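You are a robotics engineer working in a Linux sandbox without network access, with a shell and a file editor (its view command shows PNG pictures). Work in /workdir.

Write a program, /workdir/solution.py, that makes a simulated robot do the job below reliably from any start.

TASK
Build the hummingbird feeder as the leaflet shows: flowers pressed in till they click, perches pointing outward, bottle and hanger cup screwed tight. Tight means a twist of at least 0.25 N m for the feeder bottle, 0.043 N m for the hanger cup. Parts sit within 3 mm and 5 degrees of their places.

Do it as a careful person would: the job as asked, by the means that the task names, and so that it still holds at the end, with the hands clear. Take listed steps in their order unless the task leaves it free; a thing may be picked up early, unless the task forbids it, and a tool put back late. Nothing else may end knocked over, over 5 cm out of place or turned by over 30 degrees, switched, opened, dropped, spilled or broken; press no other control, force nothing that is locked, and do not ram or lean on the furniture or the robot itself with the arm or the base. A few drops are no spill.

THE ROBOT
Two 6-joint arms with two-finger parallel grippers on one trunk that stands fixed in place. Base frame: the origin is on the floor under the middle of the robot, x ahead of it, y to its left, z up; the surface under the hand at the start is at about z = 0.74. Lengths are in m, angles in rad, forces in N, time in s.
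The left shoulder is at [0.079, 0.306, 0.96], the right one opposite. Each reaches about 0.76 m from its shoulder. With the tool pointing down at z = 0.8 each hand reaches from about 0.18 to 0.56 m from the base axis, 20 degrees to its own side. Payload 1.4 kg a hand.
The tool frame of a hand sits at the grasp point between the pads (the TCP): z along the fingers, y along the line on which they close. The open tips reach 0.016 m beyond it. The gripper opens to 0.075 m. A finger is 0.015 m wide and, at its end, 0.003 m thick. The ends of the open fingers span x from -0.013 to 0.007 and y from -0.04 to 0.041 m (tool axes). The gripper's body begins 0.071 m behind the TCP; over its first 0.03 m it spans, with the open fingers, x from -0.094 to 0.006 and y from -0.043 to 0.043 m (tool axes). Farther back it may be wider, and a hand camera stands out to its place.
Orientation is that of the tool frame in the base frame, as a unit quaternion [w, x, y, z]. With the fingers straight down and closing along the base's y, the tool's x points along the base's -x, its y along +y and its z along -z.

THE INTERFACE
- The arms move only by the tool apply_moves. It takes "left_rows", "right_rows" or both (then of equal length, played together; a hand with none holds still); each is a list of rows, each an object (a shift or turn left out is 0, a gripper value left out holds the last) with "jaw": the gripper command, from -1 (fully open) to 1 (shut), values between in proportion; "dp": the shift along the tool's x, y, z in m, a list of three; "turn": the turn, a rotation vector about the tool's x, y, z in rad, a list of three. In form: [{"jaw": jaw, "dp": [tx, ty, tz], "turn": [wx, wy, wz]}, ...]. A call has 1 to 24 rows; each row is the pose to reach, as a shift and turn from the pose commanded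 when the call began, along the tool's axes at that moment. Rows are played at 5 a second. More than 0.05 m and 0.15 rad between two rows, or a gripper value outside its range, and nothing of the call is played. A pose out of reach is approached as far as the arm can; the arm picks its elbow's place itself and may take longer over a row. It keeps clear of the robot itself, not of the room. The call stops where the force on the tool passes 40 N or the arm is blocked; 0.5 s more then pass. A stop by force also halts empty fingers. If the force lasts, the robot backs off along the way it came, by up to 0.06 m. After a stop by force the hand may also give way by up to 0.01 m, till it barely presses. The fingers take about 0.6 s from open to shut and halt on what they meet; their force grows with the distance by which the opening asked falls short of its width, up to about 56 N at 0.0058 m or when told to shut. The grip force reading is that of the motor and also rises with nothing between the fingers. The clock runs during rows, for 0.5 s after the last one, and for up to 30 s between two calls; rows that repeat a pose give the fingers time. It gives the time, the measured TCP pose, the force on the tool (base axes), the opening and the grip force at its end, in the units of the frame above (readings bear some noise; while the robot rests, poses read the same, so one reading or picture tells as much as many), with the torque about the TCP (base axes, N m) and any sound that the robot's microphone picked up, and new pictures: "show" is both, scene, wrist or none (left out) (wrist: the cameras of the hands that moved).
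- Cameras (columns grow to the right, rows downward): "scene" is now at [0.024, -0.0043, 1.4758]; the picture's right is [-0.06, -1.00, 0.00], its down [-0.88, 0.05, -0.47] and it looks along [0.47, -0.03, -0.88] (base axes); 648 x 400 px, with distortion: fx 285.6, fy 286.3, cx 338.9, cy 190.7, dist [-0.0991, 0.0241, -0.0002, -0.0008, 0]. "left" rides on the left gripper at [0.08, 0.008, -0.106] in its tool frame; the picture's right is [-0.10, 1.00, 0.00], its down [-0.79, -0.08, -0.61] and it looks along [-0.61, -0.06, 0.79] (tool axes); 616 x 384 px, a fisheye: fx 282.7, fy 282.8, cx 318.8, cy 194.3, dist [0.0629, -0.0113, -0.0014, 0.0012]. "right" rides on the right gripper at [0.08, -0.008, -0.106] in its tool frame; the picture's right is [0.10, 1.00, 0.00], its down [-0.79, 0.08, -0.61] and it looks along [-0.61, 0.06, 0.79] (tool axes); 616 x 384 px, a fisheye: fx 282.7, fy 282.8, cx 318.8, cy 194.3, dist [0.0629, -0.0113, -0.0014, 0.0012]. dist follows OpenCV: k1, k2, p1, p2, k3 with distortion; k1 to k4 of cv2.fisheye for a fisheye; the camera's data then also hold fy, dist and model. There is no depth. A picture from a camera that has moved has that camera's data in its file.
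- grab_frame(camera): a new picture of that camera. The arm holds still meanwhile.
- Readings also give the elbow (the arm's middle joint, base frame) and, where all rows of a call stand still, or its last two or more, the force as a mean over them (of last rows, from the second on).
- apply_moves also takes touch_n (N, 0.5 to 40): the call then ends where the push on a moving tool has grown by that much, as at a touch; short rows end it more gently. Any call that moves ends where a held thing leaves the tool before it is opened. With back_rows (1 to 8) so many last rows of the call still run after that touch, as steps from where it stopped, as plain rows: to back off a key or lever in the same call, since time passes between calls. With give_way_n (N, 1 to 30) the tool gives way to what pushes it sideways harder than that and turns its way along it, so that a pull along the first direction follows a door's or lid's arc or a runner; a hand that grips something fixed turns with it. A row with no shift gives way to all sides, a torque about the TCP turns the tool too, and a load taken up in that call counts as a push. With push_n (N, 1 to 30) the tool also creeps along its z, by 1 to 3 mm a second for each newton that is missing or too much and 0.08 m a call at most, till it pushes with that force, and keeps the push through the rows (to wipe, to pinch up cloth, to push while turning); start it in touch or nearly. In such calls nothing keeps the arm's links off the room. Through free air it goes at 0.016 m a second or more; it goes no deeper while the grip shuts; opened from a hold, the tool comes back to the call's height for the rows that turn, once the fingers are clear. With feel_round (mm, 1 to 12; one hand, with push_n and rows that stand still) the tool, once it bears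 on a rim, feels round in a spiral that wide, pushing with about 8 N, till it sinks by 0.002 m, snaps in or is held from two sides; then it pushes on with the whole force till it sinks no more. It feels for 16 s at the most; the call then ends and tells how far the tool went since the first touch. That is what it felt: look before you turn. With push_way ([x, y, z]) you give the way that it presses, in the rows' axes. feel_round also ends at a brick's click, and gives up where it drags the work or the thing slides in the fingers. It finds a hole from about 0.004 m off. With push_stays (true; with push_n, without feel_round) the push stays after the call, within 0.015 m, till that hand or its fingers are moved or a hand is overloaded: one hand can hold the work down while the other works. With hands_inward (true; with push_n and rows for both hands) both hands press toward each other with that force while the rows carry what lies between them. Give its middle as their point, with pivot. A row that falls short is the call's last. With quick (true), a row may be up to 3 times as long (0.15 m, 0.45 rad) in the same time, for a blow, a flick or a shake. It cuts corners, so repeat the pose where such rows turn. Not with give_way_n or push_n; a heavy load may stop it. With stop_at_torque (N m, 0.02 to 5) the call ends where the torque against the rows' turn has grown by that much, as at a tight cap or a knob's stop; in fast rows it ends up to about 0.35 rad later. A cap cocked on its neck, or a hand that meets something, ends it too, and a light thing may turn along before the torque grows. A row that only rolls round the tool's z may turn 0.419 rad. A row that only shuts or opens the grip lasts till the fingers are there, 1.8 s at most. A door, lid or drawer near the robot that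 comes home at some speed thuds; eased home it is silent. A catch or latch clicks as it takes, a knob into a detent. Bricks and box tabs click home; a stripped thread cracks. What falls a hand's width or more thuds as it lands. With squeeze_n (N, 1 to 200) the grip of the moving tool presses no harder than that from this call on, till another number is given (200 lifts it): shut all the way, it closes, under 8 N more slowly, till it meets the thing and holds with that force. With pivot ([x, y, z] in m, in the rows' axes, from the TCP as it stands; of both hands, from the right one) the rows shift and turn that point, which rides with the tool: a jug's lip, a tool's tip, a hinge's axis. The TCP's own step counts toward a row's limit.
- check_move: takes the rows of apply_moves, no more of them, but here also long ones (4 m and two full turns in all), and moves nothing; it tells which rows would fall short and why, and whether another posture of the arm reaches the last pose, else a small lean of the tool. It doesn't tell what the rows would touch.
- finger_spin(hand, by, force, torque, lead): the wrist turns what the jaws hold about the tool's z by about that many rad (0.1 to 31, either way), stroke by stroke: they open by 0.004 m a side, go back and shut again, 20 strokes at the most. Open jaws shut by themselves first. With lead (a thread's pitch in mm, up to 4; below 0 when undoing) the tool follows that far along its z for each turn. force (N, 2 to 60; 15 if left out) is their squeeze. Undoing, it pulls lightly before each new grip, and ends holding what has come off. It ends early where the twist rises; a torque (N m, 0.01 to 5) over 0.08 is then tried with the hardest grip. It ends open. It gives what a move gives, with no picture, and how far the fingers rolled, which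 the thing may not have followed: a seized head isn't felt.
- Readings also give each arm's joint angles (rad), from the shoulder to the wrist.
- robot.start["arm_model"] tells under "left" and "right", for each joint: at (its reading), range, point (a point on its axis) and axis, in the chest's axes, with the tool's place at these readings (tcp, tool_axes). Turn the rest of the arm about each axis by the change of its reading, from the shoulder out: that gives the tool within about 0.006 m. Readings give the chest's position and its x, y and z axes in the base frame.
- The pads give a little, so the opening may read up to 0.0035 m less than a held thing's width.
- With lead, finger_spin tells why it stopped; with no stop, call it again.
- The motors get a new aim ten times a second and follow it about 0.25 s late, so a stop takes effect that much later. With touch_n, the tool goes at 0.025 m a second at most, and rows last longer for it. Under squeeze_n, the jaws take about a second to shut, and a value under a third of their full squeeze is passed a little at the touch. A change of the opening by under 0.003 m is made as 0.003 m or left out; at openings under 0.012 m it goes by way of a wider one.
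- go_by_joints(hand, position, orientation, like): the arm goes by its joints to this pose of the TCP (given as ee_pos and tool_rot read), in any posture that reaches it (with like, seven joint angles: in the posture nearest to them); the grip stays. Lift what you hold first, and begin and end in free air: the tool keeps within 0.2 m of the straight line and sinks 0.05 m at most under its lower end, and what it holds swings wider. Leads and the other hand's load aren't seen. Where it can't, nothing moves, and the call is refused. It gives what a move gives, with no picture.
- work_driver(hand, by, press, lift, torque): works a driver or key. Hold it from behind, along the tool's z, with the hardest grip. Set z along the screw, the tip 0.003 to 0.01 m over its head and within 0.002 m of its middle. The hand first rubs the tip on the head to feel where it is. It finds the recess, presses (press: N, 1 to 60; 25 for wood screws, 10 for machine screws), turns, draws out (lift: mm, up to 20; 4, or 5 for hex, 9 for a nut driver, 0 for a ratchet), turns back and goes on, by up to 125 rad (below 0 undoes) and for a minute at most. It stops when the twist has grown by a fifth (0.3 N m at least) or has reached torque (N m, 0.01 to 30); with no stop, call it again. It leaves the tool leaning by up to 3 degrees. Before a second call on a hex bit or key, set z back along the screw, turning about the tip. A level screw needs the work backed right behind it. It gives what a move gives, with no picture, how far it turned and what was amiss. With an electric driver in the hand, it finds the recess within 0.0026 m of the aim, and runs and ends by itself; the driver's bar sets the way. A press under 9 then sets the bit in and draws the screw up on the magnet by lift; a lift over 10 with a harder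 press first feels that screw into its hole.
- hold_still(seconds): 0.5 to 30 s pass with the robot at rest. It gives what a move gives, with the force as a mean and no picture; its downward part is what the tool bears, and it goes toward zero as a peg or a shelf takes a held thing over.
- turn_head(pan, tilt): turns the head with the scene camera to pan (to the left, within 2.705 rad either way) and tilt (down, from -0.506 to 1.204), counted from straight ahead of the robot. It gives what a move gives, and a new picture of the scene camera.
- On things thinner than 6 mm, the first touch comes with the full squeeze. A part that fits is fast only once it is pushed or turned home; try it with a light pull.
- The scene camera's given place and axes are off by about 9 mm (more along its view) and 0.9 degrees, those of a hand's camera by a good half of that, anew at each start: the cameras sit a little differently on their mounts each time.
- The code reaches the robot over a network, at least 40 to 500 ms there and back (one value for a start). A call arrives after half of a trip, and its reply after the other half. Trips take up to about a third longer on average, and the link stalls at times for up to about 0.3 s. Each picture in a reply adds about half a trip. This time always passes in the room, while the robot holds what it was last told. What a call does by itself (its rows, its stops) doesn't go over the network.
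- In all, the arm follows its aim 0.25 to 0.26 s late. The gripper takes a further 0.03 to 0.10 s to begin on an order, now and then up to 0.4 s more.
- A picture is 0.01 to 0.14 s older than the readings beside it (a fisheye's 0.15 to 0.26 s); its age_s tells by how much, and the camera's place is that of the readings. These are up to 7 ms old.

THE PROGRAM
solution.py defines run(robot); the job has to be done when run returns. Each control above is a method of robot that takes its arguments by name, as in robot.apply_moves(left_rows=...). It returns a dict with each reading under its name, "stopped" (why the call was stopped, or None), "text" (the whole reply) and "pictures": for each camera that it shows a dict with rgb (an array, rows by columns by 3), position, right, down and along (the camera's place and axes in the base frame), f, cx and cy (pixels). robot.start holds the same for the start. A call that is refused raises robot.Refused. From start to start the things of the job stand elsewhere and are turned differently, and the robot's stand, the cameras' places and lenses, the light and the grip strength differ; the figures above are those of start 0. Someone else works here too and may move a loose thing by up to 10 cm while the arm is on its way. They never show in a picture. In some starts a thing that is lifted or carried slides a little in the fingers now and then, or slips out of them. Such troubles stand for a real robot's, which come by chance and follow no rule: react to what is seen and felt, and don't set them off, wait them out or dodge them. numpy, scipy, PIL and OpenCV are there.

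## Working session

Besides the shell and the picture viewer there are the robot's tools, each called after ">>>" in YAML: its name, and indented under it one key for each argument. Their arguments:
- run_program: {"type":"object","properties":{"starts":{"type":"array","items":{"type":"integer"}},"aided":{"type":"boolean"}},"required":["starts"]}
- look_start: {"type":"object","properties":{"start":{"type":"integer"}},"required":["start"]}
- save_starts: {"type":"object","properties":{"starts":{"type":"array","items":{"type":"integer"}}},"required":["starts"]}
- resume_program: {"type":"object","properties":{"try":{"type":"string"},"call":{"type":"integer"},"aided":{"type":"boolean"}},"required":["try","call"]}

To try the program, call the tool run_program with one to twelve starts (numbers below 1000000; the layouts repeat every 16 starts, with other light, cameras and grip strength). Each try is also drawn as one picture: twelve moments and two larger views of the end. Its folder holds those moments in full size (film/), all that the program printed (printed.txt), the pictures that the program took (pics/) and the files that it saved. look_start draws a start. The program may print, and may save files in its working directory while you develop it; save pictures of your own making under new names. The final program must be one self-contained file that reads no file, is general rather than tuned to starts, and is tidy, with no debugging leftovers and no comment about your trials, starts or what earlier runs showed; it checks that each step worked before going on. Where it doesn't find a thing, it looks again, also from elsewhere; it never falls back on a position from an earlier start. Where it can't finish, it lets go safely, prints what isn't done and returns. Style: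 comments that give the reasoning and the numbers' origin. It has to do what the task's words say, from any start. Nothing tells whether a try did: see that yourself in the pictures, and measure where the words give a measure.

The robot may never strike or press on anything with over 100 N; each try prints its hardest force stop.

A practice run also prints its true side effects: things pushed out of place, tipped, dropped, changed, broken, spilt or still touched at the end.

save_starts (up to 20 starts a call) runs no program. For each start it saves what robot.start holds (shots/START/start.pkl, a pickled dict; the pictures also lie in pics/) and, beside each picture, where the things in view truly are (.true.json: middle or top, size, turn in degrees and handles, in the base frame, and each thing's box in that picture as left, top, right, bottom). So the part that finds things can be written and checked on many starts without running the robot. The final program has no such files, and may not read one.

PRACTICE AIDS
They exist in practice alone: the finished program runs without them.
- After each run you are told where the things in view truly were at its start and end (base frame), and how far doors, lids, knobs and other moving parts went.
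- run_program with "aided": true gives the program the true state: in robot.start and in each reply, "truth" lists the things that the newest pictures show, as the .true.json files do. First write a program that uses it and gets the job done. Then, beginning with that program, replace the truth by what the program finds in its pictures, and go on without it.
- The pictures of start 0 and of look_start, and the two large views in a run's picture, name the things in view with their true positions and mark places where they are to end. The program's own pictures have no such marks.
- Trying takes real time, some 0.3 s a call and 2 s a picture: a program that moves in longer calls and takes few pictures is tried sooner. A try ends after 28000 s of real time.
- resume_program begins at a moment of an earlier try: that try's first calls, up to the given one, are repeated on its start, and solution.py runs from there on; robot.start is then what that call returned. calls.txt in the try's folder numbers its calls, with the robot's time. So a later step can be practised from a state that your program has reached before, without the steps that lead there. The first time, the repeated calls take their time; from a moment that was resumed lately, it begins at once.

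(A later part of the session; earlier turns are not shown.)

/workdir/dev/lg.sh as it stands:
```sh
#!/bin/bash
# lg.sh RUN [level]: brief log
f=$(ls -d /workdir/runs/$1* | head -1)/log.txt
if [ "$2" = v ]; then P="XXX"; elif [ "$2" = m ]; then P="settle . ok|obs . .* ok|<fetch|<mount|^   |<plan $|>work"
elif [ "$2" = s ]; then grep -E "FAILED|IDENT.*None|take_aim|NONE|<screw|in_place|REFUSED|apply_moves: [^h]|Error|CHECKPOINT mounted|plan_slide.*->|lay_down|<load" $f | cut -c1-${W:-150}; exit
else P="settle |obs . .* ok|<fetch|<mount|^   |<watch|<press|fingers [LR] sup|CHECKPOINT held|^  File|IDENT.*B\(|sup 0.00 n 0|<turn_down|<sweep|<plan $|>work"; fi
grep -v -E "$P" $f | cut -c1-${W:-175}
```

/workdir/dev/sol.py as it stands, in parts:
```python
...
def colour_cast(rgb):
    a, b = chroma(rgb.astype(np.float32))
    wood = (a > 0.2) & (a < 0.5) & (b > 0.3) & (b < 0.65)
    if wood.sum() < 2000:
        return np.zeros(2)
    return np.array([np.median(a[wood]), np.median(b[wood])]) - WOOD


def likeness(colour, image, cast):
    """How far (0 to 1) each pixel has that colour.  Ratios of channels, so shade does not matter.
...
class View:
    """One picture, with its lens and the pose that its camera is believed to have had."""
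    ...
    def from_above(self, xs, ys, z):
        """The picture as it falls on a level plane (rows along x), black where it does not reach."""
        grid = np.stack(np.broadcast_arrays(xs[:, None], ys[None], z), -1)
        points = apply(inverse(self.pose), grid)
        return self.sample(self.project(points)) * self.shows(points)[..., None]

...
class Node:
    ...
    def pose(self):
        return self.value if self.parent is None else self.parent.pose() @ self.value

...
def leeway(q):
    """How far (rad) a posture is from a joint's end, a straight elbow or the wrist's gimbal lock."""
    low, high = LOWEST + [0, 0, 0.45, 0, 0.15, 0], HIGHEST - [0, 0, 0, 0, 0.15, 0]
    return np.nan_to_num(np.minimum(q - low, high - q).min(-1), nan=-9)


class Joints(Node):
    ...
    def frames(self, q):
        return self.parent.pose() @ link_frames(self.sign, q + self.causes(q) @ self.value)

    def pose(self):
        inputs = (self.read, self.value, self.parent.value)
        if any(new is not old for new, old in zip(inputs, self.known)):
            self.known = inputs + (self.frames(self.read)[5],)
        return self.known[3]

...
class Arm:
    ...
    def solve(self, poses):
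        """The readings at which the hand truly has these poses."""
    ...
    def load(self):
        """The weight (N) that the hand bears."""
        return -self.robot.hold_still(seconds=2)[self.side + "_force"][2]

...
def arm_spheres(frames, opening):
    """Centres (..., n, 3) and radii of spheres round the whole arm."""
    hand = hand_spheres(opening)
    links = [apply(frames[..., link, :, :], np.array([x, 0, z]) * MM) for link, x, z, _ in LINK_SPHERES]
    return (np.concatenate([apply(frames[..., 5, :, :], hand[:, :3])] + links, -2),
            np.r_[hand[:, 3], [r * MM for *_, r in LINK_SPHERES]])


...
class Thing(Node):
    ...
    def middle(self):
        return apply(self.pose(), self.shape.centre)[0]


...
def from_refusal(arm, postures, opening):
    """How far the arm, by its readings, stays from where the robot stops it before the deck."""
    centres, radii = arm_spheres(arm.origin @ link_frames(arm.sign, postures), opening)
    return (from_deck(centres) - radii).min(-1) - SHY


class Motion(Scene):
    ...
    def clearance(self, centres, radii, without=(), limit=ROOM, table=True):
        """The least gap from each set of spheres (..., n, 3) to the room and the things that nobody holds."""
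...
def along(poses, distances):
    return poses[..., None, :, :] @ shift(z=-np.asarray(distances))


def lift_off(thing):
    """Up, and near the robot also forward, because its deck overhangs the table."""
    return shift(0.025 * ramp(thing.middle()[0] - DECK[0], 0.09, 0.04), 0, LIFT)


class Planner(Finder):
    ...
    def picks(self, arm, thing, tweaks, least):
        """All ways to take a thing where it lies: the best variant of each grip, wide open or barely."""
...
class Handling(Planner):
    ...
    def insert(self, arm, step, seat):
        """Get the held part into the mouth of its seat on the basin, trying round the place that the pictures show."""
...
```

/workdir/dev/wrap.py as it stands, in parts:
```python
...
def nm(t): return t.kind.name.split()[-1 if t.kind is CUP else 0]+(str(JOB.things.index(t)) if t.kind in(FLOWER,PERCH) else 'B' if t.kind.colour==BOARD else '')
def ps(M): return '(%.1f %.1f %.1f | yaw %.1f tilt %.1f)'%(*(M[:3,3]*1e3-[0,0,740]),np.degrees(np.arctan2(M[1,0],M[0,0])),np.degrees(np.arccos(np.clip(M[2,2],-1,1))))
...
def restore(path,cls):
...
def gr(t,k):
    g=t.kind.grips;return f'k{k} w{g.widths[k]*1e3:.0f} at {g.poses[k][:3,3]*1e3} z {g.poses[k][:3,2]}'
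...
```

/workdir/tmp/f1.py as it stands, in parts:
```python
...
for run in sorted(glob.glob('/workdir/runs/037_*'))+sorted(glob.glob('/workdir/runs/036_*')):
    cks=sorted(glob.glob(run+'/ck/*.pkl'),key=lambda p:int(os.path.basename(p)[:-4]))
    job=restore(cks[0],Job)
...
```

View /workdir/tmp/a.png

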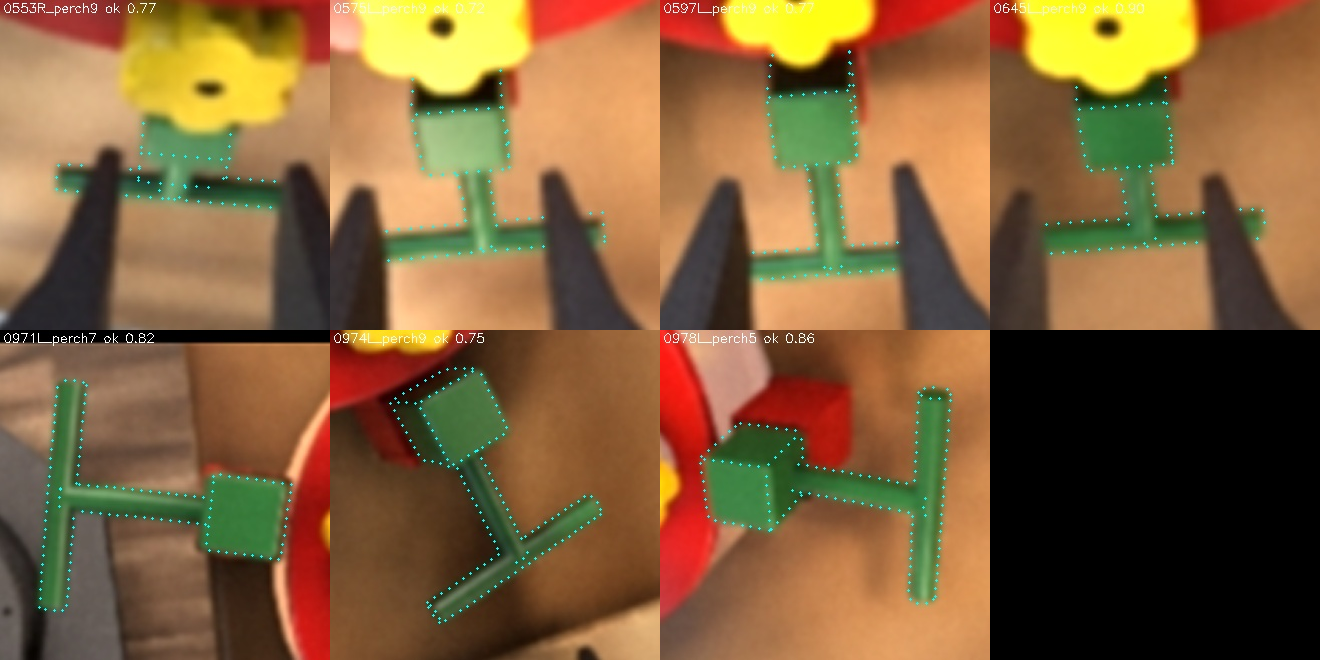

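```bash
cd /workdir; ls runs/046_start66/ck runs/046_start68/ck | tr '\n' ' '; W=140 dev/lg.sh 046_start66 s | head -32; W=140 dev/lg.sh 046_start68 s | head -24
```

```text
runs/046_start66/ck: 149.pkl 207.pkl 224.pkl 262.pkl 284.pkl 298.pkl 315.pkl 328.pkl 343.pkl 361.pkl 380.pkl 399.pkl 46.pkl 496.pkl 531.pkl 585.pkl 618.pkl 725.pkl 729.pkl 755.pkl 760.pkl 783.pkl 787.pkl 788.pkl 807.pkl 811.pkl 812.pkl 834.pkl 838.pkl 839.pkl  runs/046_start68/ck: 160.pkl 178.pkl 219.pkl 236.pkl 250.pkl 268.pkl 281.pkl 300.pkl 318.pkl 379.pkl 386.pkl 411.pkl 445.pkl 46.pkl 506.pkl 544.pkl 547.pkl 548.pkl 564.pkl 568.pkl 569.pkl 585.pkl 588.pkl 589.pkl 605.pkl 609.pkl 610.pkl [146] IDENT at [0.291 0.263] -> None [0.44 0.38 0.35 0.35 0.34 0.34] 1.2s
[149] IDENT at [0.291 0.263] -> None [0.33 0.33 0.24 0.22 0.17 0.15] 0.6s
[149] FAILED the right arm finds no place to look from
[156] IDENT at [0.291 0.264] -> None [0.19 0.19 0.14 0.13 0.12 0.12] 0.9s
[160] IDENT at [0.291 0.264] -> None [0.25 0.23 0.22 0.15 0.14 0.14] 0.9s
[166] IDENT at [ 0.303 -0.093] -> None [0.3  0.29 0.16 0.16 0.13 0.09] 1.1s
[169] IDENT at [ 0.303 -0.093] -> None [0.27 0.26 0.25 0.23 0.17 0.17] 0.9s
[169] <plan_slide (577.1 13.8 0.5 | yaw 31.3 tilt 0.2) unease 12.2 edge 0.341 -> (517.1 -26.2 0.5 | yaw 31.3 tilt 0.2) 5.5
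[224] in_place cover aside 0.2 height -0.4 angle 0.2
[224] CHECKPOINT mounted cover t=429 cpu=46
[228] <plan_slide (520.5 -24.5 1.1 | yaw 32.0 tilt 0.1) unease 14.5 edge 0.341 -> (420.5 115.5 1.1 | yaw 32.0 tilt 0.1) 1.9
[284] CHECKPOINT mounted flower 1 t=532 cpu=53
[315] CHECKPOINT mounted flower 3 t=583 cpu=57
[343] CHECKPOINT mounted flower 2 t=626 cpu=60
[380] in_place perch 3 aside 1.5 height -0.0 angle 0.8
[380] CHECKPOINT mounted perch 3 t=686 cpu=63
[397] >take_aim right lag [  0.  -9. -39.  28.  -0.  -0.] F [ 0.9  0.  -0.7]
[496] FAILED no hand can mount the perch as it is held
[496] >lay_down right perch9
[585] FAILED the right camera does not find the perch
[585] >lay_down left perch9
[724] apply_moves: stopped in row 5 (right hand): the arm was blocked (hand on something outside); the commanded pose is now the measured on
[724] >take_aim right lag [  3. 107.  65. 220. -37.  -3.] F [0.5 0.2 0.5]
[725] FAILED the right arm stopped: stopped in row 5 (right hand): the arm was blocked (hand on something outside); the commanded pose is no
[729] in_place perch 1 aside 1.2 height 0.6 angle 4.0
[729] CHECKPOINT mounted perch 1 t=1299 cpu=98
[729] <plan NONE
[729] FAILED there is no way to take and mount a perch
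[734] <plan_slide (411.3 106.1 0.7 | yaw 31.7 tilt 0.2) unease 6.6 edge 0.341 -> (431.3 166.1 0.7 | yaw 31.7 tilt 0.2) 3.2
[755] <plan NONE
[755] FAILED there is no way to take and mount a perch
[760] <plan NONE
[122] IDENT at [0.267 0.224] -> None [0.34 0.32 0.32 0.31 0.31 0.31] 8.7s
[126] IDENT at [0.267 0.224] -> None [0.35 0.31 0.31 0.31 0.28 0.28] 8.8s
[178] in_place cover aside 0.3 height -0.1 angle 0.5
[178] CHECKPOINT mounted cover t=319 cpu=43
[182] <plan_slide (462.3 -46.5 0.6 | yaw -17.3 tilt 0.1) unease 7.8 edge 0.349 -> (442.3 153.5 0.6 | yaw -17.3 tilt 0.1) 2.3
[236] CHECKPOINT mounted flower 1 t=416 cpu=50
[268] CHECKPOINT mounted flower 2 t=469 cpu=54
[300] CHECKPOINT mounted flower 3 t=517 cpu=59
[379] in_place perch 3 aside 2.0 height 0.2 angle 2.6
[379] CHECKPOINT mounted perch 3 t=641 cpu=70
[386] FAILED the right camera does not find the perch
[411] FAILED no hand can mount the perch as it is held
[411] >lay_down right perch9
[506] in_place perch 2 aside 4.4 height 1.9 angle 2.8
[506] FAILED the perch is not on its seat
[510] <plan_slide (436.9 151.5 1.2 | yaw -16.4 tilt 0.2) unease 8.9 edge 0.349 -> (436.9 191.5 1.2 | yaw -41.4 tilt 0.2) 3.4
[544] in_place perch 2 aside 0.7 height 1.7 angle 1.2
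[544] CHECKPOINT mounted perch 2 t=922 cpu=87
[544] <plan NONE
[544] FAILED there is no way to take and mount a perch
[547] <plan NONE
[547] FAILED there is no way to take and mount a perch
[548] <plan NONE
[548] FAILED there is no way to take and mount a perch
```

```bash
cd /workdir/tmp/m; cat > ../w3.py <<'E'
import sys; sys.path.insert(0,'/workdir/dev')
from t7 import *
def detail(job,th,n=8):
    g=th.kind.grips;print(nm(th),ps(th.pose()),'mid',th.middle(),'wall',np.interp(th.middle()[1],WALL_YS,job.wall))
    for arm in job.arms:
        poses=th.pose()@g.poses
        Q=arm.solve(np.concatenate([along(poses,[0,.012,BACK]),(lift_off(th)@poses)[:,None]],1));lw=leeway(Q);out=[]
        for k in np.flatnonzero(lw[:,0]>-.05):
            op=min(g.widths[k]+.009,.075);c,r=arm_spheres(arm.joints.frames(Q[k]),op)
            cl=job.clearance(c,r,[th],.02);rf=from_refusal(arm,Q[k],op)
            out.append((min(rf[0],cl[0]),k,rf,cl,lw[k]))
        for _,k,rf,cl,l in sorted(out,key=lambda o:-o[0])[:n]: print(arm.side,'deck',(rf*1e3).round(),'clear',(cl*1e3).round(),'lee',l.round(2),gr(th,k),'tz',poses[k][:3,2].round(2))
if __name__=='__main__':
  for f in sys.argv[1:]:
    job=restore('/workdir/runs/'+f+'.pkl',Job)
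    for th in job.things[1:10]:
        if th.known and th.parent is None:
            n=[sum(len(job.picks(a,th,*t)) for a in job.arms) for t in TIERS[:2]];print(nm(th),n)
            if n[1]<2: detail(job,th)
    print([nm(t) for t in job.things if not t.known])
E
OMP_NUM_THREADS=1 python ../w3.py 046_start66/ck/729 046_start68/ck/544; cd /workdir; python dev/ov.py 046:66 '*id1*perch*'; cp tmp/a.png tmp/b.png;  python dev/ov.py 046:68 '*id1*perch*'; python -c "
import cv2,numpy as np
a,b=cv2.imread('tmp/b.png'),cv2.imread('tmp/a.png');cv2.imwrite('tmp/a.png',np.vstack([a,b]))"
```

```text
bottle [79, 105]
cup [17, 28]
perch7 [0, 0]
perch7 (623.2 -202.6 9.1 | yaw 99.7 tilt 47.5) mid [ 0.62 -0.18  0.75] wall 0.6760000000000005
right deck [36. 37. 36. 43.] clear [-69. -68. -72. -39.] lee [-0.04 -0.08 -0.16  0.  ] k134 w10 at [0.  9.8 8. ] z [-0. -1. -0.] tz [ 0.99  0.16 -0.01]
['bottleB']
bottle [38, 58]
cup [19, 41]
perch7 [0, 0]
perch7 (626.0 -193.2 2.0 | yaw -91.1 tilt 23.6) mid [ 0.626 -0.213  0.752] wall 0.6800000000000005
right deck [33. 33. 33. 39.] clear [-54. -53. -53. -39.] lee [-0.03 -0.06 -0.13 -0.03] k152 w5 at [28.722 -8.5   25.   ] z [ 0.259  0.966 -0.   ] tz [ 0.96 -0.26 -0.1 ]
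[]
6
6
```

View /workdir/tmp/a.png

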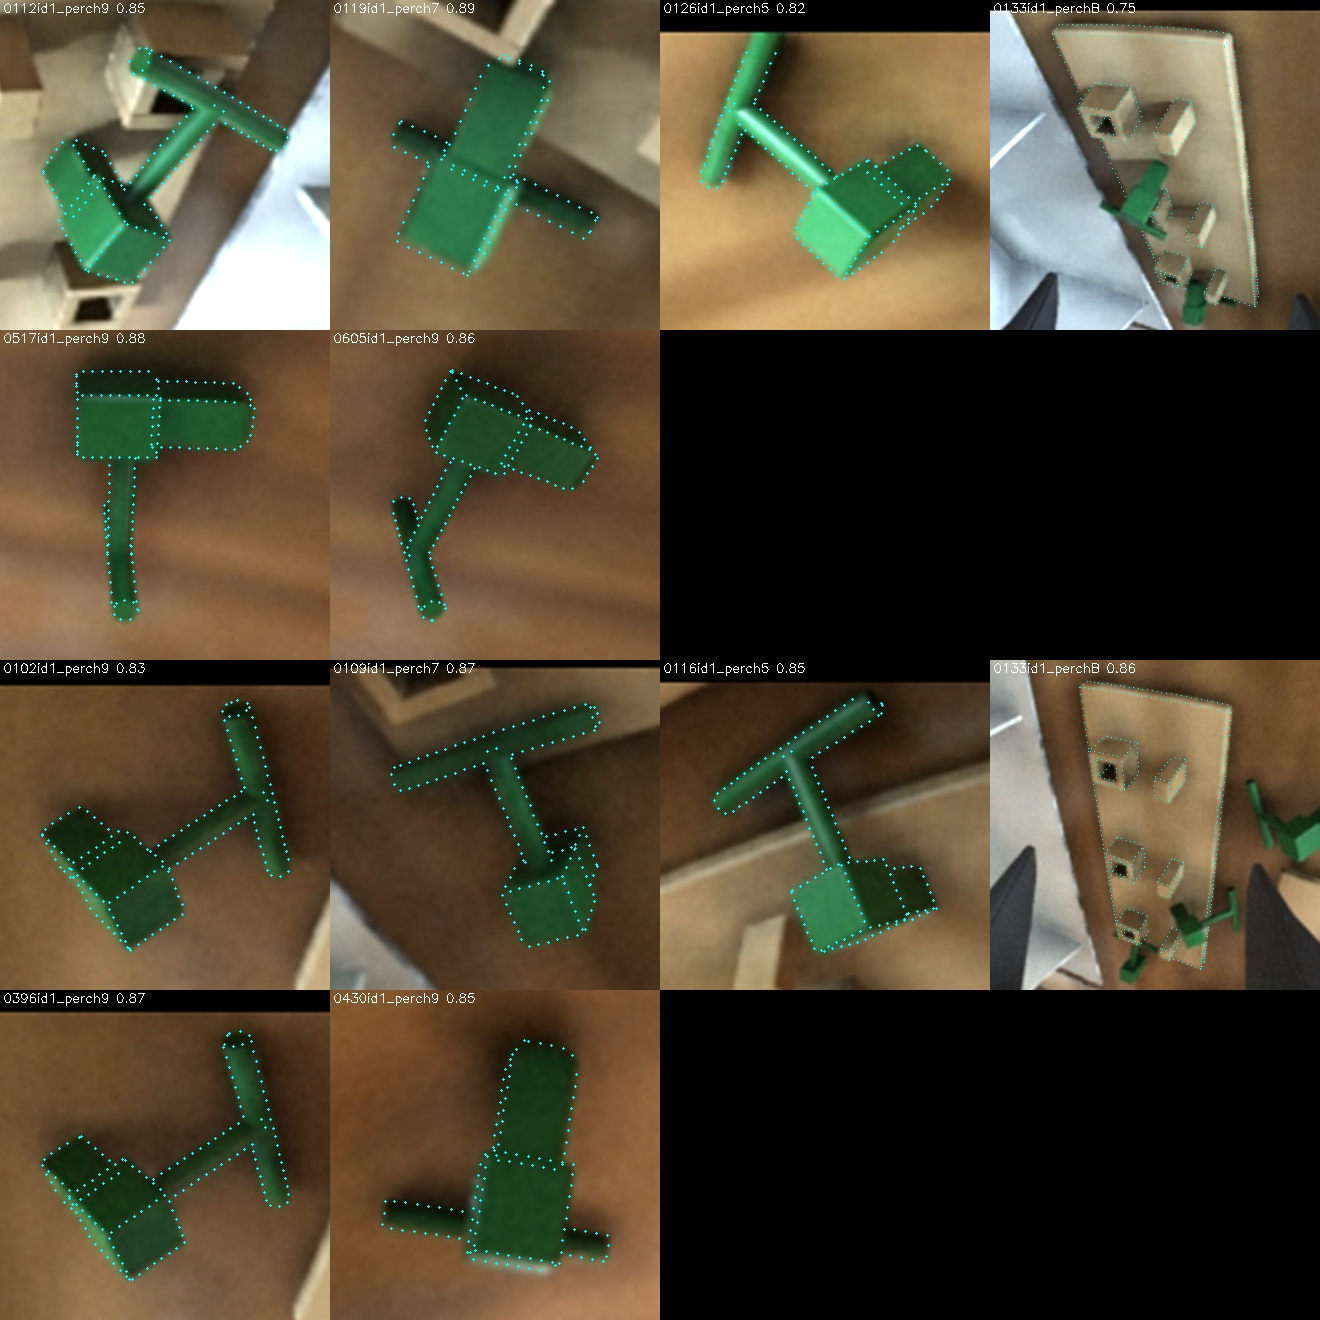

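```bash
cd /workdir; cat > dev/win.sh <<'E'
#!/bin/bash
# win.sh RUN from to [pattern to drop]
awk -F'[][]' -v a=$2 -v b=$3 '$2>=a && $2<=b' /workdir/runs/$1/log.txt | grep -v -E "${4:-settle . ok|obs . .* ok|sup 0.00 n 0|<fetch|<mount|<plan $|>work|CHECKPOINT held|<watch|<press|<turn_down|<sweep}" | cut -c1-${W:-170}
E
chmod +x dev/win.sh; dev/win.sh 046_start72 640 1140 | head -90
```

```text
[641] in_place perch 2 aside 1.4 height -0.7 angle 2.7
[641] CHECKPOINT mounted perch 2 t=1047 cpu=96
[641] CHECKPOINT stage bottle t=1047 cpu=96
[645] <plan_slide (337.6 -18.7 1.7 | yaw 79.4 tilt 0.4) unease 0.0 edge 0.133 none
[645] >grasp right bottle (178.5 -253.4 30.2 | yaw 89.7 tilt 90.1) k674 w25 at [6.223 6.223 9.   ] z [-0.707 -0.707 -0.   ] open 34 tilt 45 c 5.8
[662] <take width 25.2 grip off [1.8 0.2 -1.4 mm -0.0 1.1 0.2 deg]
[662] >hand_over right k566 w55 at [ -0.   -0.  112.8] z [ 0.  0. -1.] at (414.7 -89.5 94.8 | yaw 112.1 tilt 153.7)
[682] <hand_over width 55.2 grip off [-0.5 0.4 0.7 mm 0.2 0.1 -0.1 deg]
[682] >insert left seat [ 0.   0.  22.8] basin (337.6 -18.8 1.6 | yaw 79.4 tilt 0.4)
[703] settle l NO 3 [0.2 -2.5 -3.0 mm -0.5 -0.1 -0.2 deg] -> [-0.6 -1.2 0.2 mm -0.3 -0.2 -0.2 deg]
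[705] <plunge aim [ 0.   0.  22.8] at [ 0.9  1.8 15.5] mouth 15.8 F [ 0.9 -0.1  2.4]
[710] CHECKPOINT screw bottle t=1156 cpu=112
[710] >screw left basin (337.5 -21.6 1.3 | yaw 79.4 tilt 0.4)
[796] <screw True turned 908
[800] CHECKPOINT mounted bottle t=1328 cpu=117
[800] CHECKPOINT stage hanger cup t=1328 cpu=117
[805] <plan_slide (337.1 -19.7 0.8 | yaw 70.1 tilt 0.1) unease 0.0 edge 0.133 none
[805] >grasp left cup (279.3 -205.5 31.2 | yaw -62.4 tilt 89.5) k13 w45 at [-8.8  0.  24. ] z [1. 0. 0.] open 61 tilt 10 c 0.0
[815] settle l NO 2 [0.3 -0.7 1.9 mm -0.1 0.1 -0.1 deg] -> [-0.5 -1.0 -1.5 mm -0.2 -0.2 -0.2 deg]
[817] >take_aim left lag [  8.  34.  18. -49.  17.  -0.] F [0.5 0.4 8.3]
[823] settle l NO 5 [-0.3 -0.6 14.2 mm 0.7 -0.7 -0.1 deg] -> [0.0 1.7 12.7 mm 0.5 -0.5 -0.1 deg]
[823] FAILED the left hand does not get to the hanger cup
[836] IDENT at [ 0.266 -0.194] -> cup(278.8 -204.7 30.6 | yaw -63.2 tilt 89.4) [0.78 0.77 0.77 0.77 0.77 0.77] 4.5s
[836] <plan_slide (337.7 -19.5 0.7 | yaw 70.1 tilt 0.1) unease 0.0 edge 0.133 none
[836] >grasp left cup (278.8 -204.7 30.6 | yaw -63.2 tilt 89.4) k13 w45 at [-8.8  0.  24. ] z [1. 0. 0.] open 61 tilt 8 c 3.8
[849] >take_aim left lag [  7.  39.  -0. -31.  10.  10.] F [1.1 1.3 4.3]
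[855] settle l NO 5 [0.9 -1.9 12.2 mm 0.4 -0.3 -0.2 deg] -> [0.7 0.2 11.3 mm 0.2 -0.2 -0.1 deg]
[855] FAILED the left hand does not get to the hanger cup
[855] FAILED the left arm finds no free way
[855] FAILED the left arm finds no free way
[867] IDENT at [ 0.266 -0.194] -> cup(278.8 -204.8 30.8 | yaw -62.6 tilt 89.5) [0.79 0.79 0.79 0.78 0.78 0.78] 3.1s
[867] <plan_slide (337.9 -19.5 0.7 | yaw 70.1 tilt 0.1) unease 5.0 edge 0.133 -> (337.9 -59.5 0.7 | yaw 95.1 tilt 0.1) 0.0
[870] >grasp left basin (337.9 -19.5 0.7 | yaw 70.1 tilt 0.1) k8 w17 at [74.576  0.    21.576] z [-0.707  0.    -0.707] open 33 tilt 40 c 4.9
[887] <plan_slide (337.3 -56.6 0.3 | yaw 95.2 tilt 0.0) unease 0.0 edge 0.133 none
[887] >grasp left cup (278.8 -204.8 30.7 | yaw -62.4 tilt 89.5) k9 w45 at [-7.621  0.    19.6  ] z [0.866 0.    0.5  ] open 61 tilt 32 c 2.4
[888] FAILED the left arm finds no free way
[889] >grasp left cup (278.8 -204.8 30.7 | yaw -62.4 tilt 89.5) k8 w45 at [-7.621  0.    19.6  ] z [0.866 0.    0.5  ] open 61 tilt 32 c 0.2
[893] >take_aim left lag [ -8.  28. -35.   4. -13.  -8.] F [-0.8  1.9 -0.6]
[898] settle l NO 2 [0.5 -1.1 2.4 mm 0.1 -0.0 -0.0 deg] -> [-1.1 1.6 -1.1 mm -0.6 -0.0 0.3 deg]
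[905] settle l NO 5 [1.0 -2.4 11.3 mm 0.5 -0.1 0.4 deg] -> [1.3 -2.6 11.0 mm 0.5 -0.1 0.3 deg]
[905] FAILED the left hand does not get to the hanger cup
[917] IDENT at [ 0.266 -0.2  ] -> cup(277.4 -206.8 29.4 | yaw -58.8 tilt 90.0) [0.78 0.78 0.78 0.78 0.78 0.77] 2.7s
[917] <plan_slide (337.7 -57.9 0.7 | yaw 95.4 tilt 0.3) unease 0.0 edge 0.133 none
[917] >grasp left cup (277.4 -206.8 29.4 | yaw -58.8 tilt 90.0) k6 w45 at [-6.223  0.    17.777] z [0.707 0.    0.707] open 61 tilt 45 c 3.2
[930] settle l NO 2 [-1.0 -0.0 1.5 mm -0.1 -0.1 0.0 deg] -> [0.1 0.9 1.2 mm -0.3 -0.2 0.2 deg]
[937] settle l NO 5 [4.4 -4.2 6.3 mm 0.3 0.2 -0.2 deg] -> [2.2 -2.2 4.0 mm 0.1 0.1 -0.1 deg]
[937] FAILED the left hand does not get to the hanger cup
[950] IDENT at [ 0.26  -0.209] -> cup(271.3 -218.3 30.2 | yaw -58.2 tilt 90.0) [0.78 0.77 0.77 0.76 0.76 0.76] 2.9s
[950] <plan_slide (337.8 -58.1 0.6 | yaw 95.5 tilt 0.4) unease 5.0 edge 0.133 -> (337.8 -78.1 0.6 | yaw 120.5 tilt 0.4) 0.6
[953] >grasp left basin (337.8 -58.1 0.6 | yaw 95.5 tilt 0.4) k8 w17 at [74.576  0.    21.576] z [-0.707  0.    -0.707] open 33 tilt 40 c 4.9
[970] <plan_slide (334.2 -76.9 0.3 | yaw 119.5 tilt 0.1) unease 0.8 edge 0.133 none
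[970] >grasp left cup (271.3 -218.3 30.1 | yaw -58.1 tilt 90.0) k11 w45 at [-8.5    0.    21.722] z [0.966 0.    0.259] open 61 tilt 16 c 7.5
[971] FAILED the left arm finds no free way
[971] >grasp left cup (271.3 -218.3 30.1 | yaw -58.1 tilt 90.0) k6 w45 at [-6.223  0.    17.777] z [0.707 0.    0.707] open 61 tilt 45 c 6.8
[972] FAILED the left arm finds no free way
[972] >grasp left cup (271.3 -218.3 30.1 | yaw -58.1 tilt 90.0) k11 w45 at [-8.5    0.    21.722] z [0.966 0.    0.259] open 61 tilt 16 c 10.5
[973] FAILED the left arm finds no free way
[973] >grasp left cup (271.3 -218.3 30.1 | yaw -58.1 tilt 90.0) k6 w45 at [-6.223  0.    17.777] z [0.707 0.    0.707] open 61 tilt 45 c 9.8
[974] FAILED the left arm finds no free way
[974] >grasp left cup (271.3 -218.3 30.1 | yaw -58.1 tilt 90.0) k11 w45 at [-8.5    0.    21.722] z [0.966 0.    0.259] open 61 tilt 16 c 13.5
[975] FAILED the left arm finds no free way
[975] FAILED there is no way to take and mount a hanger cup
[979] <plan_slide (335.5 -76.7 0.8 | yaw 119.8 tilt 0.1) unease 0.8 edge 0.133 none
[979] >grasp left cup (271.3 -218.3 30.0 | yaw -58.1 tilt 90.0) k8 w45 at [-7.621  0.    19.6  ] z [0.866 0.    0.5  ] open 61 tilt 31 c 10.6
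[994] settle l NO 5 [2.4 -2.9 12.4 mm 0.6 -0.1 0.4 deg] -> [2.4 -2.7 12.4 mm 0.6 -0.1 0.4 deg]
[994] FAILED the left hand does not get to the hanger cup
[1006] IDENT at [ 0.26  -0.206] -> cup(271.2 -219.3 30.8 | yaw -55.1 tilt 90.6) [0.74 0.73 0.73 0.73 0.73 0.73] 2.8s
[1006] <plan_slide (335.3 -76.8 0.9 | yaw 119.7 tilt 0.1) unease 0.8 edge 0.133 none
[1006] >grasp left cup (271.2 -219.3 30.8 | yaw -55.1 tilt 90.6) k6 w45 at [-6.223  0.    17.777] z [0.707 0.    0.707] open 61 tilt 45 c 13.2
[1009] FAILED the left arm finds no free way
[1009] >grasp left cup (271.2 -219.3 30.8 | yaw -55.1 tilt 90.6) k11 w45 at [-8.5    0.    21.722] z [0.966 0.    0.259] open 61 tilt 18 c 14.9
[1019] >take_aim left lag [ 12.  41. -20.  -5.  -3.   8.] F [-0.6  3.6  2.5]
[1025] settle l NO 5 [0.3 2.6 13.1 mm -0.6 -0.2 0.0 deg] -> [0.4 2.5 11.8 mm -0.4 -0.1 0.2 deg]
[1025] FAILED the left hand does not get to the hanger cup
[1037] IDENT at [ 0.26  -0.212] -> cup(270.4 -222.9 29.6 | yaw -53.7 tilt 90.5) [0.74 0.74 0.73 0.73 0.73 0.73] 3.2s
[1037] <plan_slide (335.2 -76.8 0.9 | yaw 119.7 tilt 0.1) unease 5.8 edge 0.133 -> (335.2 3.2 0.9 | yaw 94.7 tilt 0.1) 0.4
[1039] >grasp left basin (335.2 -76.8 0.9 | yaw 119.7 tilt 0.1) k8 w17 at [74.576  0.    21.576] z [-0.707  0.    -0.707] open 33 tilt 40 c 4.9
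[1059] <plan_slide (333.8 1.3 0.4 | yaw 94.1 tilt 0.0) unease 0.9 edge 0.133 none
[1059] >grasp right cup (270.4 -222.9 29.5 | yaw -53.9 tilt 90.5) k11 w45 at [-8.5    0.    21.722] z [0.966 0.    0.259] open 61 tilt 16 c 0.1
[1069] >take_aim right lag [ -4.  36.  30. -56.  12.  -0.] F [ 0.6  2.2 10.9]
[1075] settle r NO 5 [-1.3 0.5 12.3 mm 0.4 -0.4 0.3 deg] -> [-1.0 0.5 10.7 mm 1.2 -2.3 0.3 deg]
[1075] FAILED the right hand does not get to the hanger cup
[1085] IDENT at [ 0.26  -0.212] -> cup(270.7 -222.9 30.5 | yaw -63.4 tilt 89.3) [0.78 0.77 0.77 0.77 0.77 0.77] 3.0s
[1085] <plan_slide (333.6 -0.0 0.2 | yaw 94.0 tilt 0.1) unease 1.1 edge 0.133 none
[1085] >grasp right cup (270.7 -222.9 30.5 | yaw -63.4 tilt 89.3) k276 w45 at [-7.621  4.4   24.   ] z [ 0.866 -0.5   -0.   ] open 61 tilt 23 c 0.6
[1100] <take width 45.1 grip off [1.0 0.1 -0.9 mm 0.5 -0.5 -0.3 deg]
[1100] >hand_over right k168 w45 at [-0.  -0.  32.8] z [ 0.  0. -1.] at (334.8 -92.3 154.1 | yaw 105.1 tilt 138.5)
[1105] FAILED the left arm finds no free way
[1105] >lay_down right cup
[1109] >take_aim right lag [  5.  31.  13. -37.  -1.   5.] F [-1.7  0.3  7.2]
```

```bash
cd /workdir; grep -E "IDENT.*B\(|IDENT.*None" runs/046_start72/log.txt | cut -c1-140; tail -14 runs/046_start72/log.txt | cut -c1-120;  python dev/ov.py 046:72 '*id*bottleB*' '081[0-9]*cup*' '0836*' '1005*'
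```

```text
[70] IDENT at [ 0.173 -0.152] -> None [0.39 0.37 0.35 0.34 0.25 0.22] 2.6s
[136] IDENT at [ 0.41  -0.294] -> None [0.41 0.41 0.4  0.38 0.37 0.36] 9.4s
[140] IDENT at [ 0.41  -0.294] -> perchB(398.2 -273.9 -0.5 | yaw -79.0 tilt 0.1) [0.73 0.73 0.6  0.59 0.46 0.45] 7.4s
[149] IDENT at [0.31  0.166] -> flowerB(389.2 234.6 -0.8 | yaw 83.9 tilt 0.1) [0.59 0.58 0.58 0.47 0.47 0.4 ] 1.8s
[156] IDENT at [0.147 0.418] -> None [0.31 0.3  0.19 0.17 0.14 0.11] 1.9s
[161] IDENT at [0.147 0.418] -> None [0.3  0.3  0.26 0.25 0.18 0.17] 1.4s
[167] IDENT at [ 0.231 -0.584] -> None [0.16 0.15 0.09 0.08 0.08 0.06] 1.1s
[171] IDENT at [ 0.231 -0.584] -> None [0.22 0.17 0.16 0.1  0.08 0.08] 0.6s
[177] IDENT at [ 0.232 -0.586] -> None [0.1  0.09 0.06 0.05 0.05 0.04] 0.8s
[181] IDENT at [ 0.232 -0.586] -> None [0.17 0.17 0.14 0.14 0.11 0.1 ] 0.6s
[188] IDENT at [ 0.417 -0.15 ] -> None [0.16 0.16 0.16 0.16 0.16 0.12] 0.9s
[191] IDENT at [ 0.417 -0.15 ] -> None [0.44 0.38 0.38 0.3  0.3  0.25] 1.5s
[1133] FAILED the right arm stopped: stopped in row 9 (right hand): the held thing left the tool; the commanded pose is 
   basin (333.7 0.0 0.1 | yaw 94.0 tilt 0.1) mid [0.333 0.008 0.76 ]
   cover (333.7 0.2 26.3 | yaw -26.0 tilt 0.1) mid [0.334 0.    0.775]
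   bottle (333.7 0.2 23.3 | yaw 146.0 tilt 0.2) mid [0.333 0.    0.837]
   cup unknown
   flower4 (369.7 -17.4 19.9 | yaw -116.4 tilt 0.4) mid [ 0.37  -0.017  0.772]
   perch5 (329.2 65.3 3.7 | yaw 93.4 tilt 0.9) mid [0.328 0.08  0.761]
   flower6 (300.9 -22.3 20.0 | yaw 93.6 tilt 0.9) mid [ 0.301 -0.022  0.772]
   perch7 (392.6 -28.4 3.7 | yaw -26.5 tilt 0.9) mid [ 0.406 -0.035  0.761]
   flower8 (331.0 39.8 20.1 | yaw 94.9 tilt 0.3) mid [0.331 0.04  0.772]
   perch9 (279.5 -36.8 3.5 | yaw -145.6 tilt 0.8) mid [ 0.267 -0.045  0.761]
   bottleB unknown
   flowerB (389.6 233.8 -1.0 | yaw 83.9 tilt 0.1) mid [0.39  0.234 0.751]
   perchB (397.5 -273.5 -1.4 | yaw -79.0 tilt 0.1) mid [ 0.398 -0.273  0.753]Traceback (most recent call last):
  File "/workdir/dev/ov.py", line 15, in <module>
    a,b=map(int,pat.split('-'));ims+=[cv2.imread(f) for f in sorted(glob.glob(f'{run}/ov/*')) if a<=int(f.split('/')[-1][:4])<=b]
    ^^^
ValueError: invalid literal for int() with base 10: '081[0'
```

View /workdir/tmp/a.png

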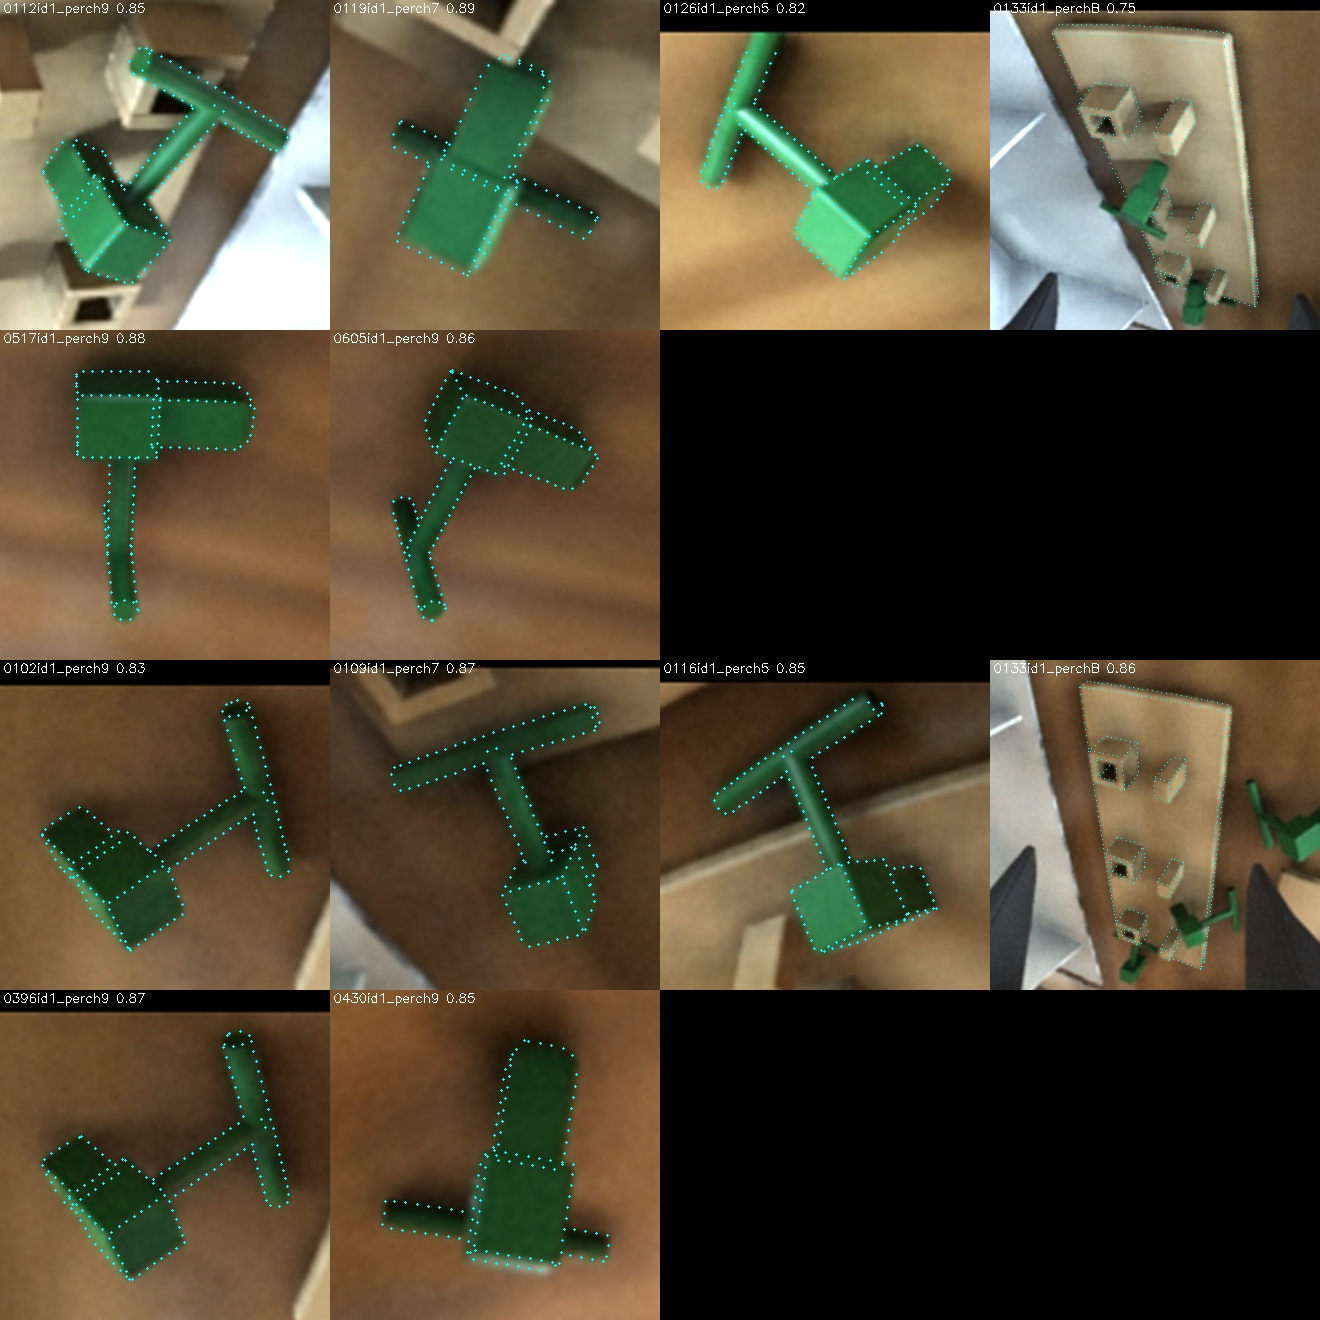

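```bash
cd /workdir; for s in 64 65 66 67 68 69 70 71 72 73 74 75; do f=runs/046_start$s/log.txt; echo "$s: none $(grep -c 'IDENT.*None' $f) $(grep -E 'IDENT.*B\(' $f | sed -E 's/.*-> ([a-z]+B)\(([-0-9.]+) ([-0-9.]+).*yaw ([-0-9.]+).*\) \[([0-9.]+).*/\1 \2 \3 y\4 s\5/' | tr '\n' ';') $(tail -3 $f | grep unknown)"; done
cat > tmp/b1.py <<'E'
import sys; sys.path.insert(0,'/workdir/dev')
from t7 import *
import json,glob
from PIL import Image
def pic(p):
    d=json.load(open(p[:-4]+'.json'));d['rgb']=np.array(Image.open(p).convert('RGB'));return d
def first(run,k=0):
    cks=sorted(glob.glob(run+'/ck/*.pkl'),key=lambda p:int(os.path.basename(p)[:-4]));return restore(cks[k],Job)
if __name__=='__main__':
  ims=[]
  for s in (66,72,74,64):
    run=f'/workdir/runs/046_start{s}';job=first(run,1)
    p=sorted(glob.glob(run+'/pics/*_scene.png'))[3];P_=pic(p);v=View(P_,job.head,colour_cast(P_['rgb']))
    xs,ys=np.arange(job.edge-.05,job.edge+.4,2*MM),np.arange(-.6,.45,2*MM)
    im=v.from_above(xs,ys,TABLE+.008);lk=likeness(BOARD,im,v.cast)
    ims.append(np.hstack([np.clip(im[::-1,::-1,::-1]*1.2,0,255),np.repeat(np.clip(128+80*lk,0,255)[::-1,::-1,None],3,2)])[:225])
  cv2.imwrite('/workdir/tmp/a.png',np.vstack(ims).astype(np.uint8))
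E
cd tmp/m; OMP_NUM_THREADS=1 python ../b1.py
```

```text
64: none 9 perchB 556.6 -314.9 y-88.5 s0.84;flowerB 548.9 224.6 y91.3 s0.87;bottleB 427.9 -252.6 y-88.6 s0.86; 
65: none 13 perchB 514.1 -317.1 y-87.9 s0.68;flowerB 506.8 238.7 y80.6 s0.68;bottleB 362.9 -218.9 y-101.7 s0.8; 
66: none 6 perchB 620.6 -297.4 y-87.9 s0.75;flowerB 594.9 258.9 y79.3 s0.82;    bottleB unknown
67: none 2 flowerB 562.9 181.7 y94.7 s0.85;bottleB 441.8 -298.3 y-85.4 s0.72;perchB 564.8 -364.0 y-87.1 s0.69; 
68: none 2 perchB 605.0 -339.0 y-90.4 s0.86;bottleB 478.6 -269.3 y-90.9 s0.85;flowerB 619.7 178.2 y88.9 s0.9; 
69: none 0 perchB 436.7 -432.4 y-91.1 s0.79;flowerB 458.1 113.9 y92.9 s0.68;bottleB 308.6 -363.0 y-91.3 s0.76; 
70: none 2 flowerB 469.6 175.1 y83.8 s0.64;perchB 441.9 -346.7 y-92.1 s0.65;bottleB 315.8 -267.7 y-92.1 s0.72; 
71: none 5 flowerB 551.4 306.6 y91.7 s0.8;perchB 565.3 -213.2 y-89.3 s0.59;bottleB 435.0 -147.6 y-88.5 s0.74; 
72: none 10 perchB 398.2 -273.9 y-79.0 s0.73;flowerB 389.2 234.6 y83.9 s0.59;    bottleB unknown
73: none 8 flowerB 405.4 135.2 y88.5 s0.75;perchB 389.6 -364.2 y-89.0 s0.89;    bottleB unknown
74: none 214 perchB 496.4 -329.7 y-89.7 s0.79;flowerB 496.9 193.9 y90.8 s0.81;bottleB 192.8 266.2 y-89.7 s0.51; 
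75: none 2 perchB 438.9 -237.2 y-89.0 s0.81;flowerB 452.8 292.2 y89.1 s0.51;bottleB 313.1 -161.1 y-89.9 s0.81; 
```

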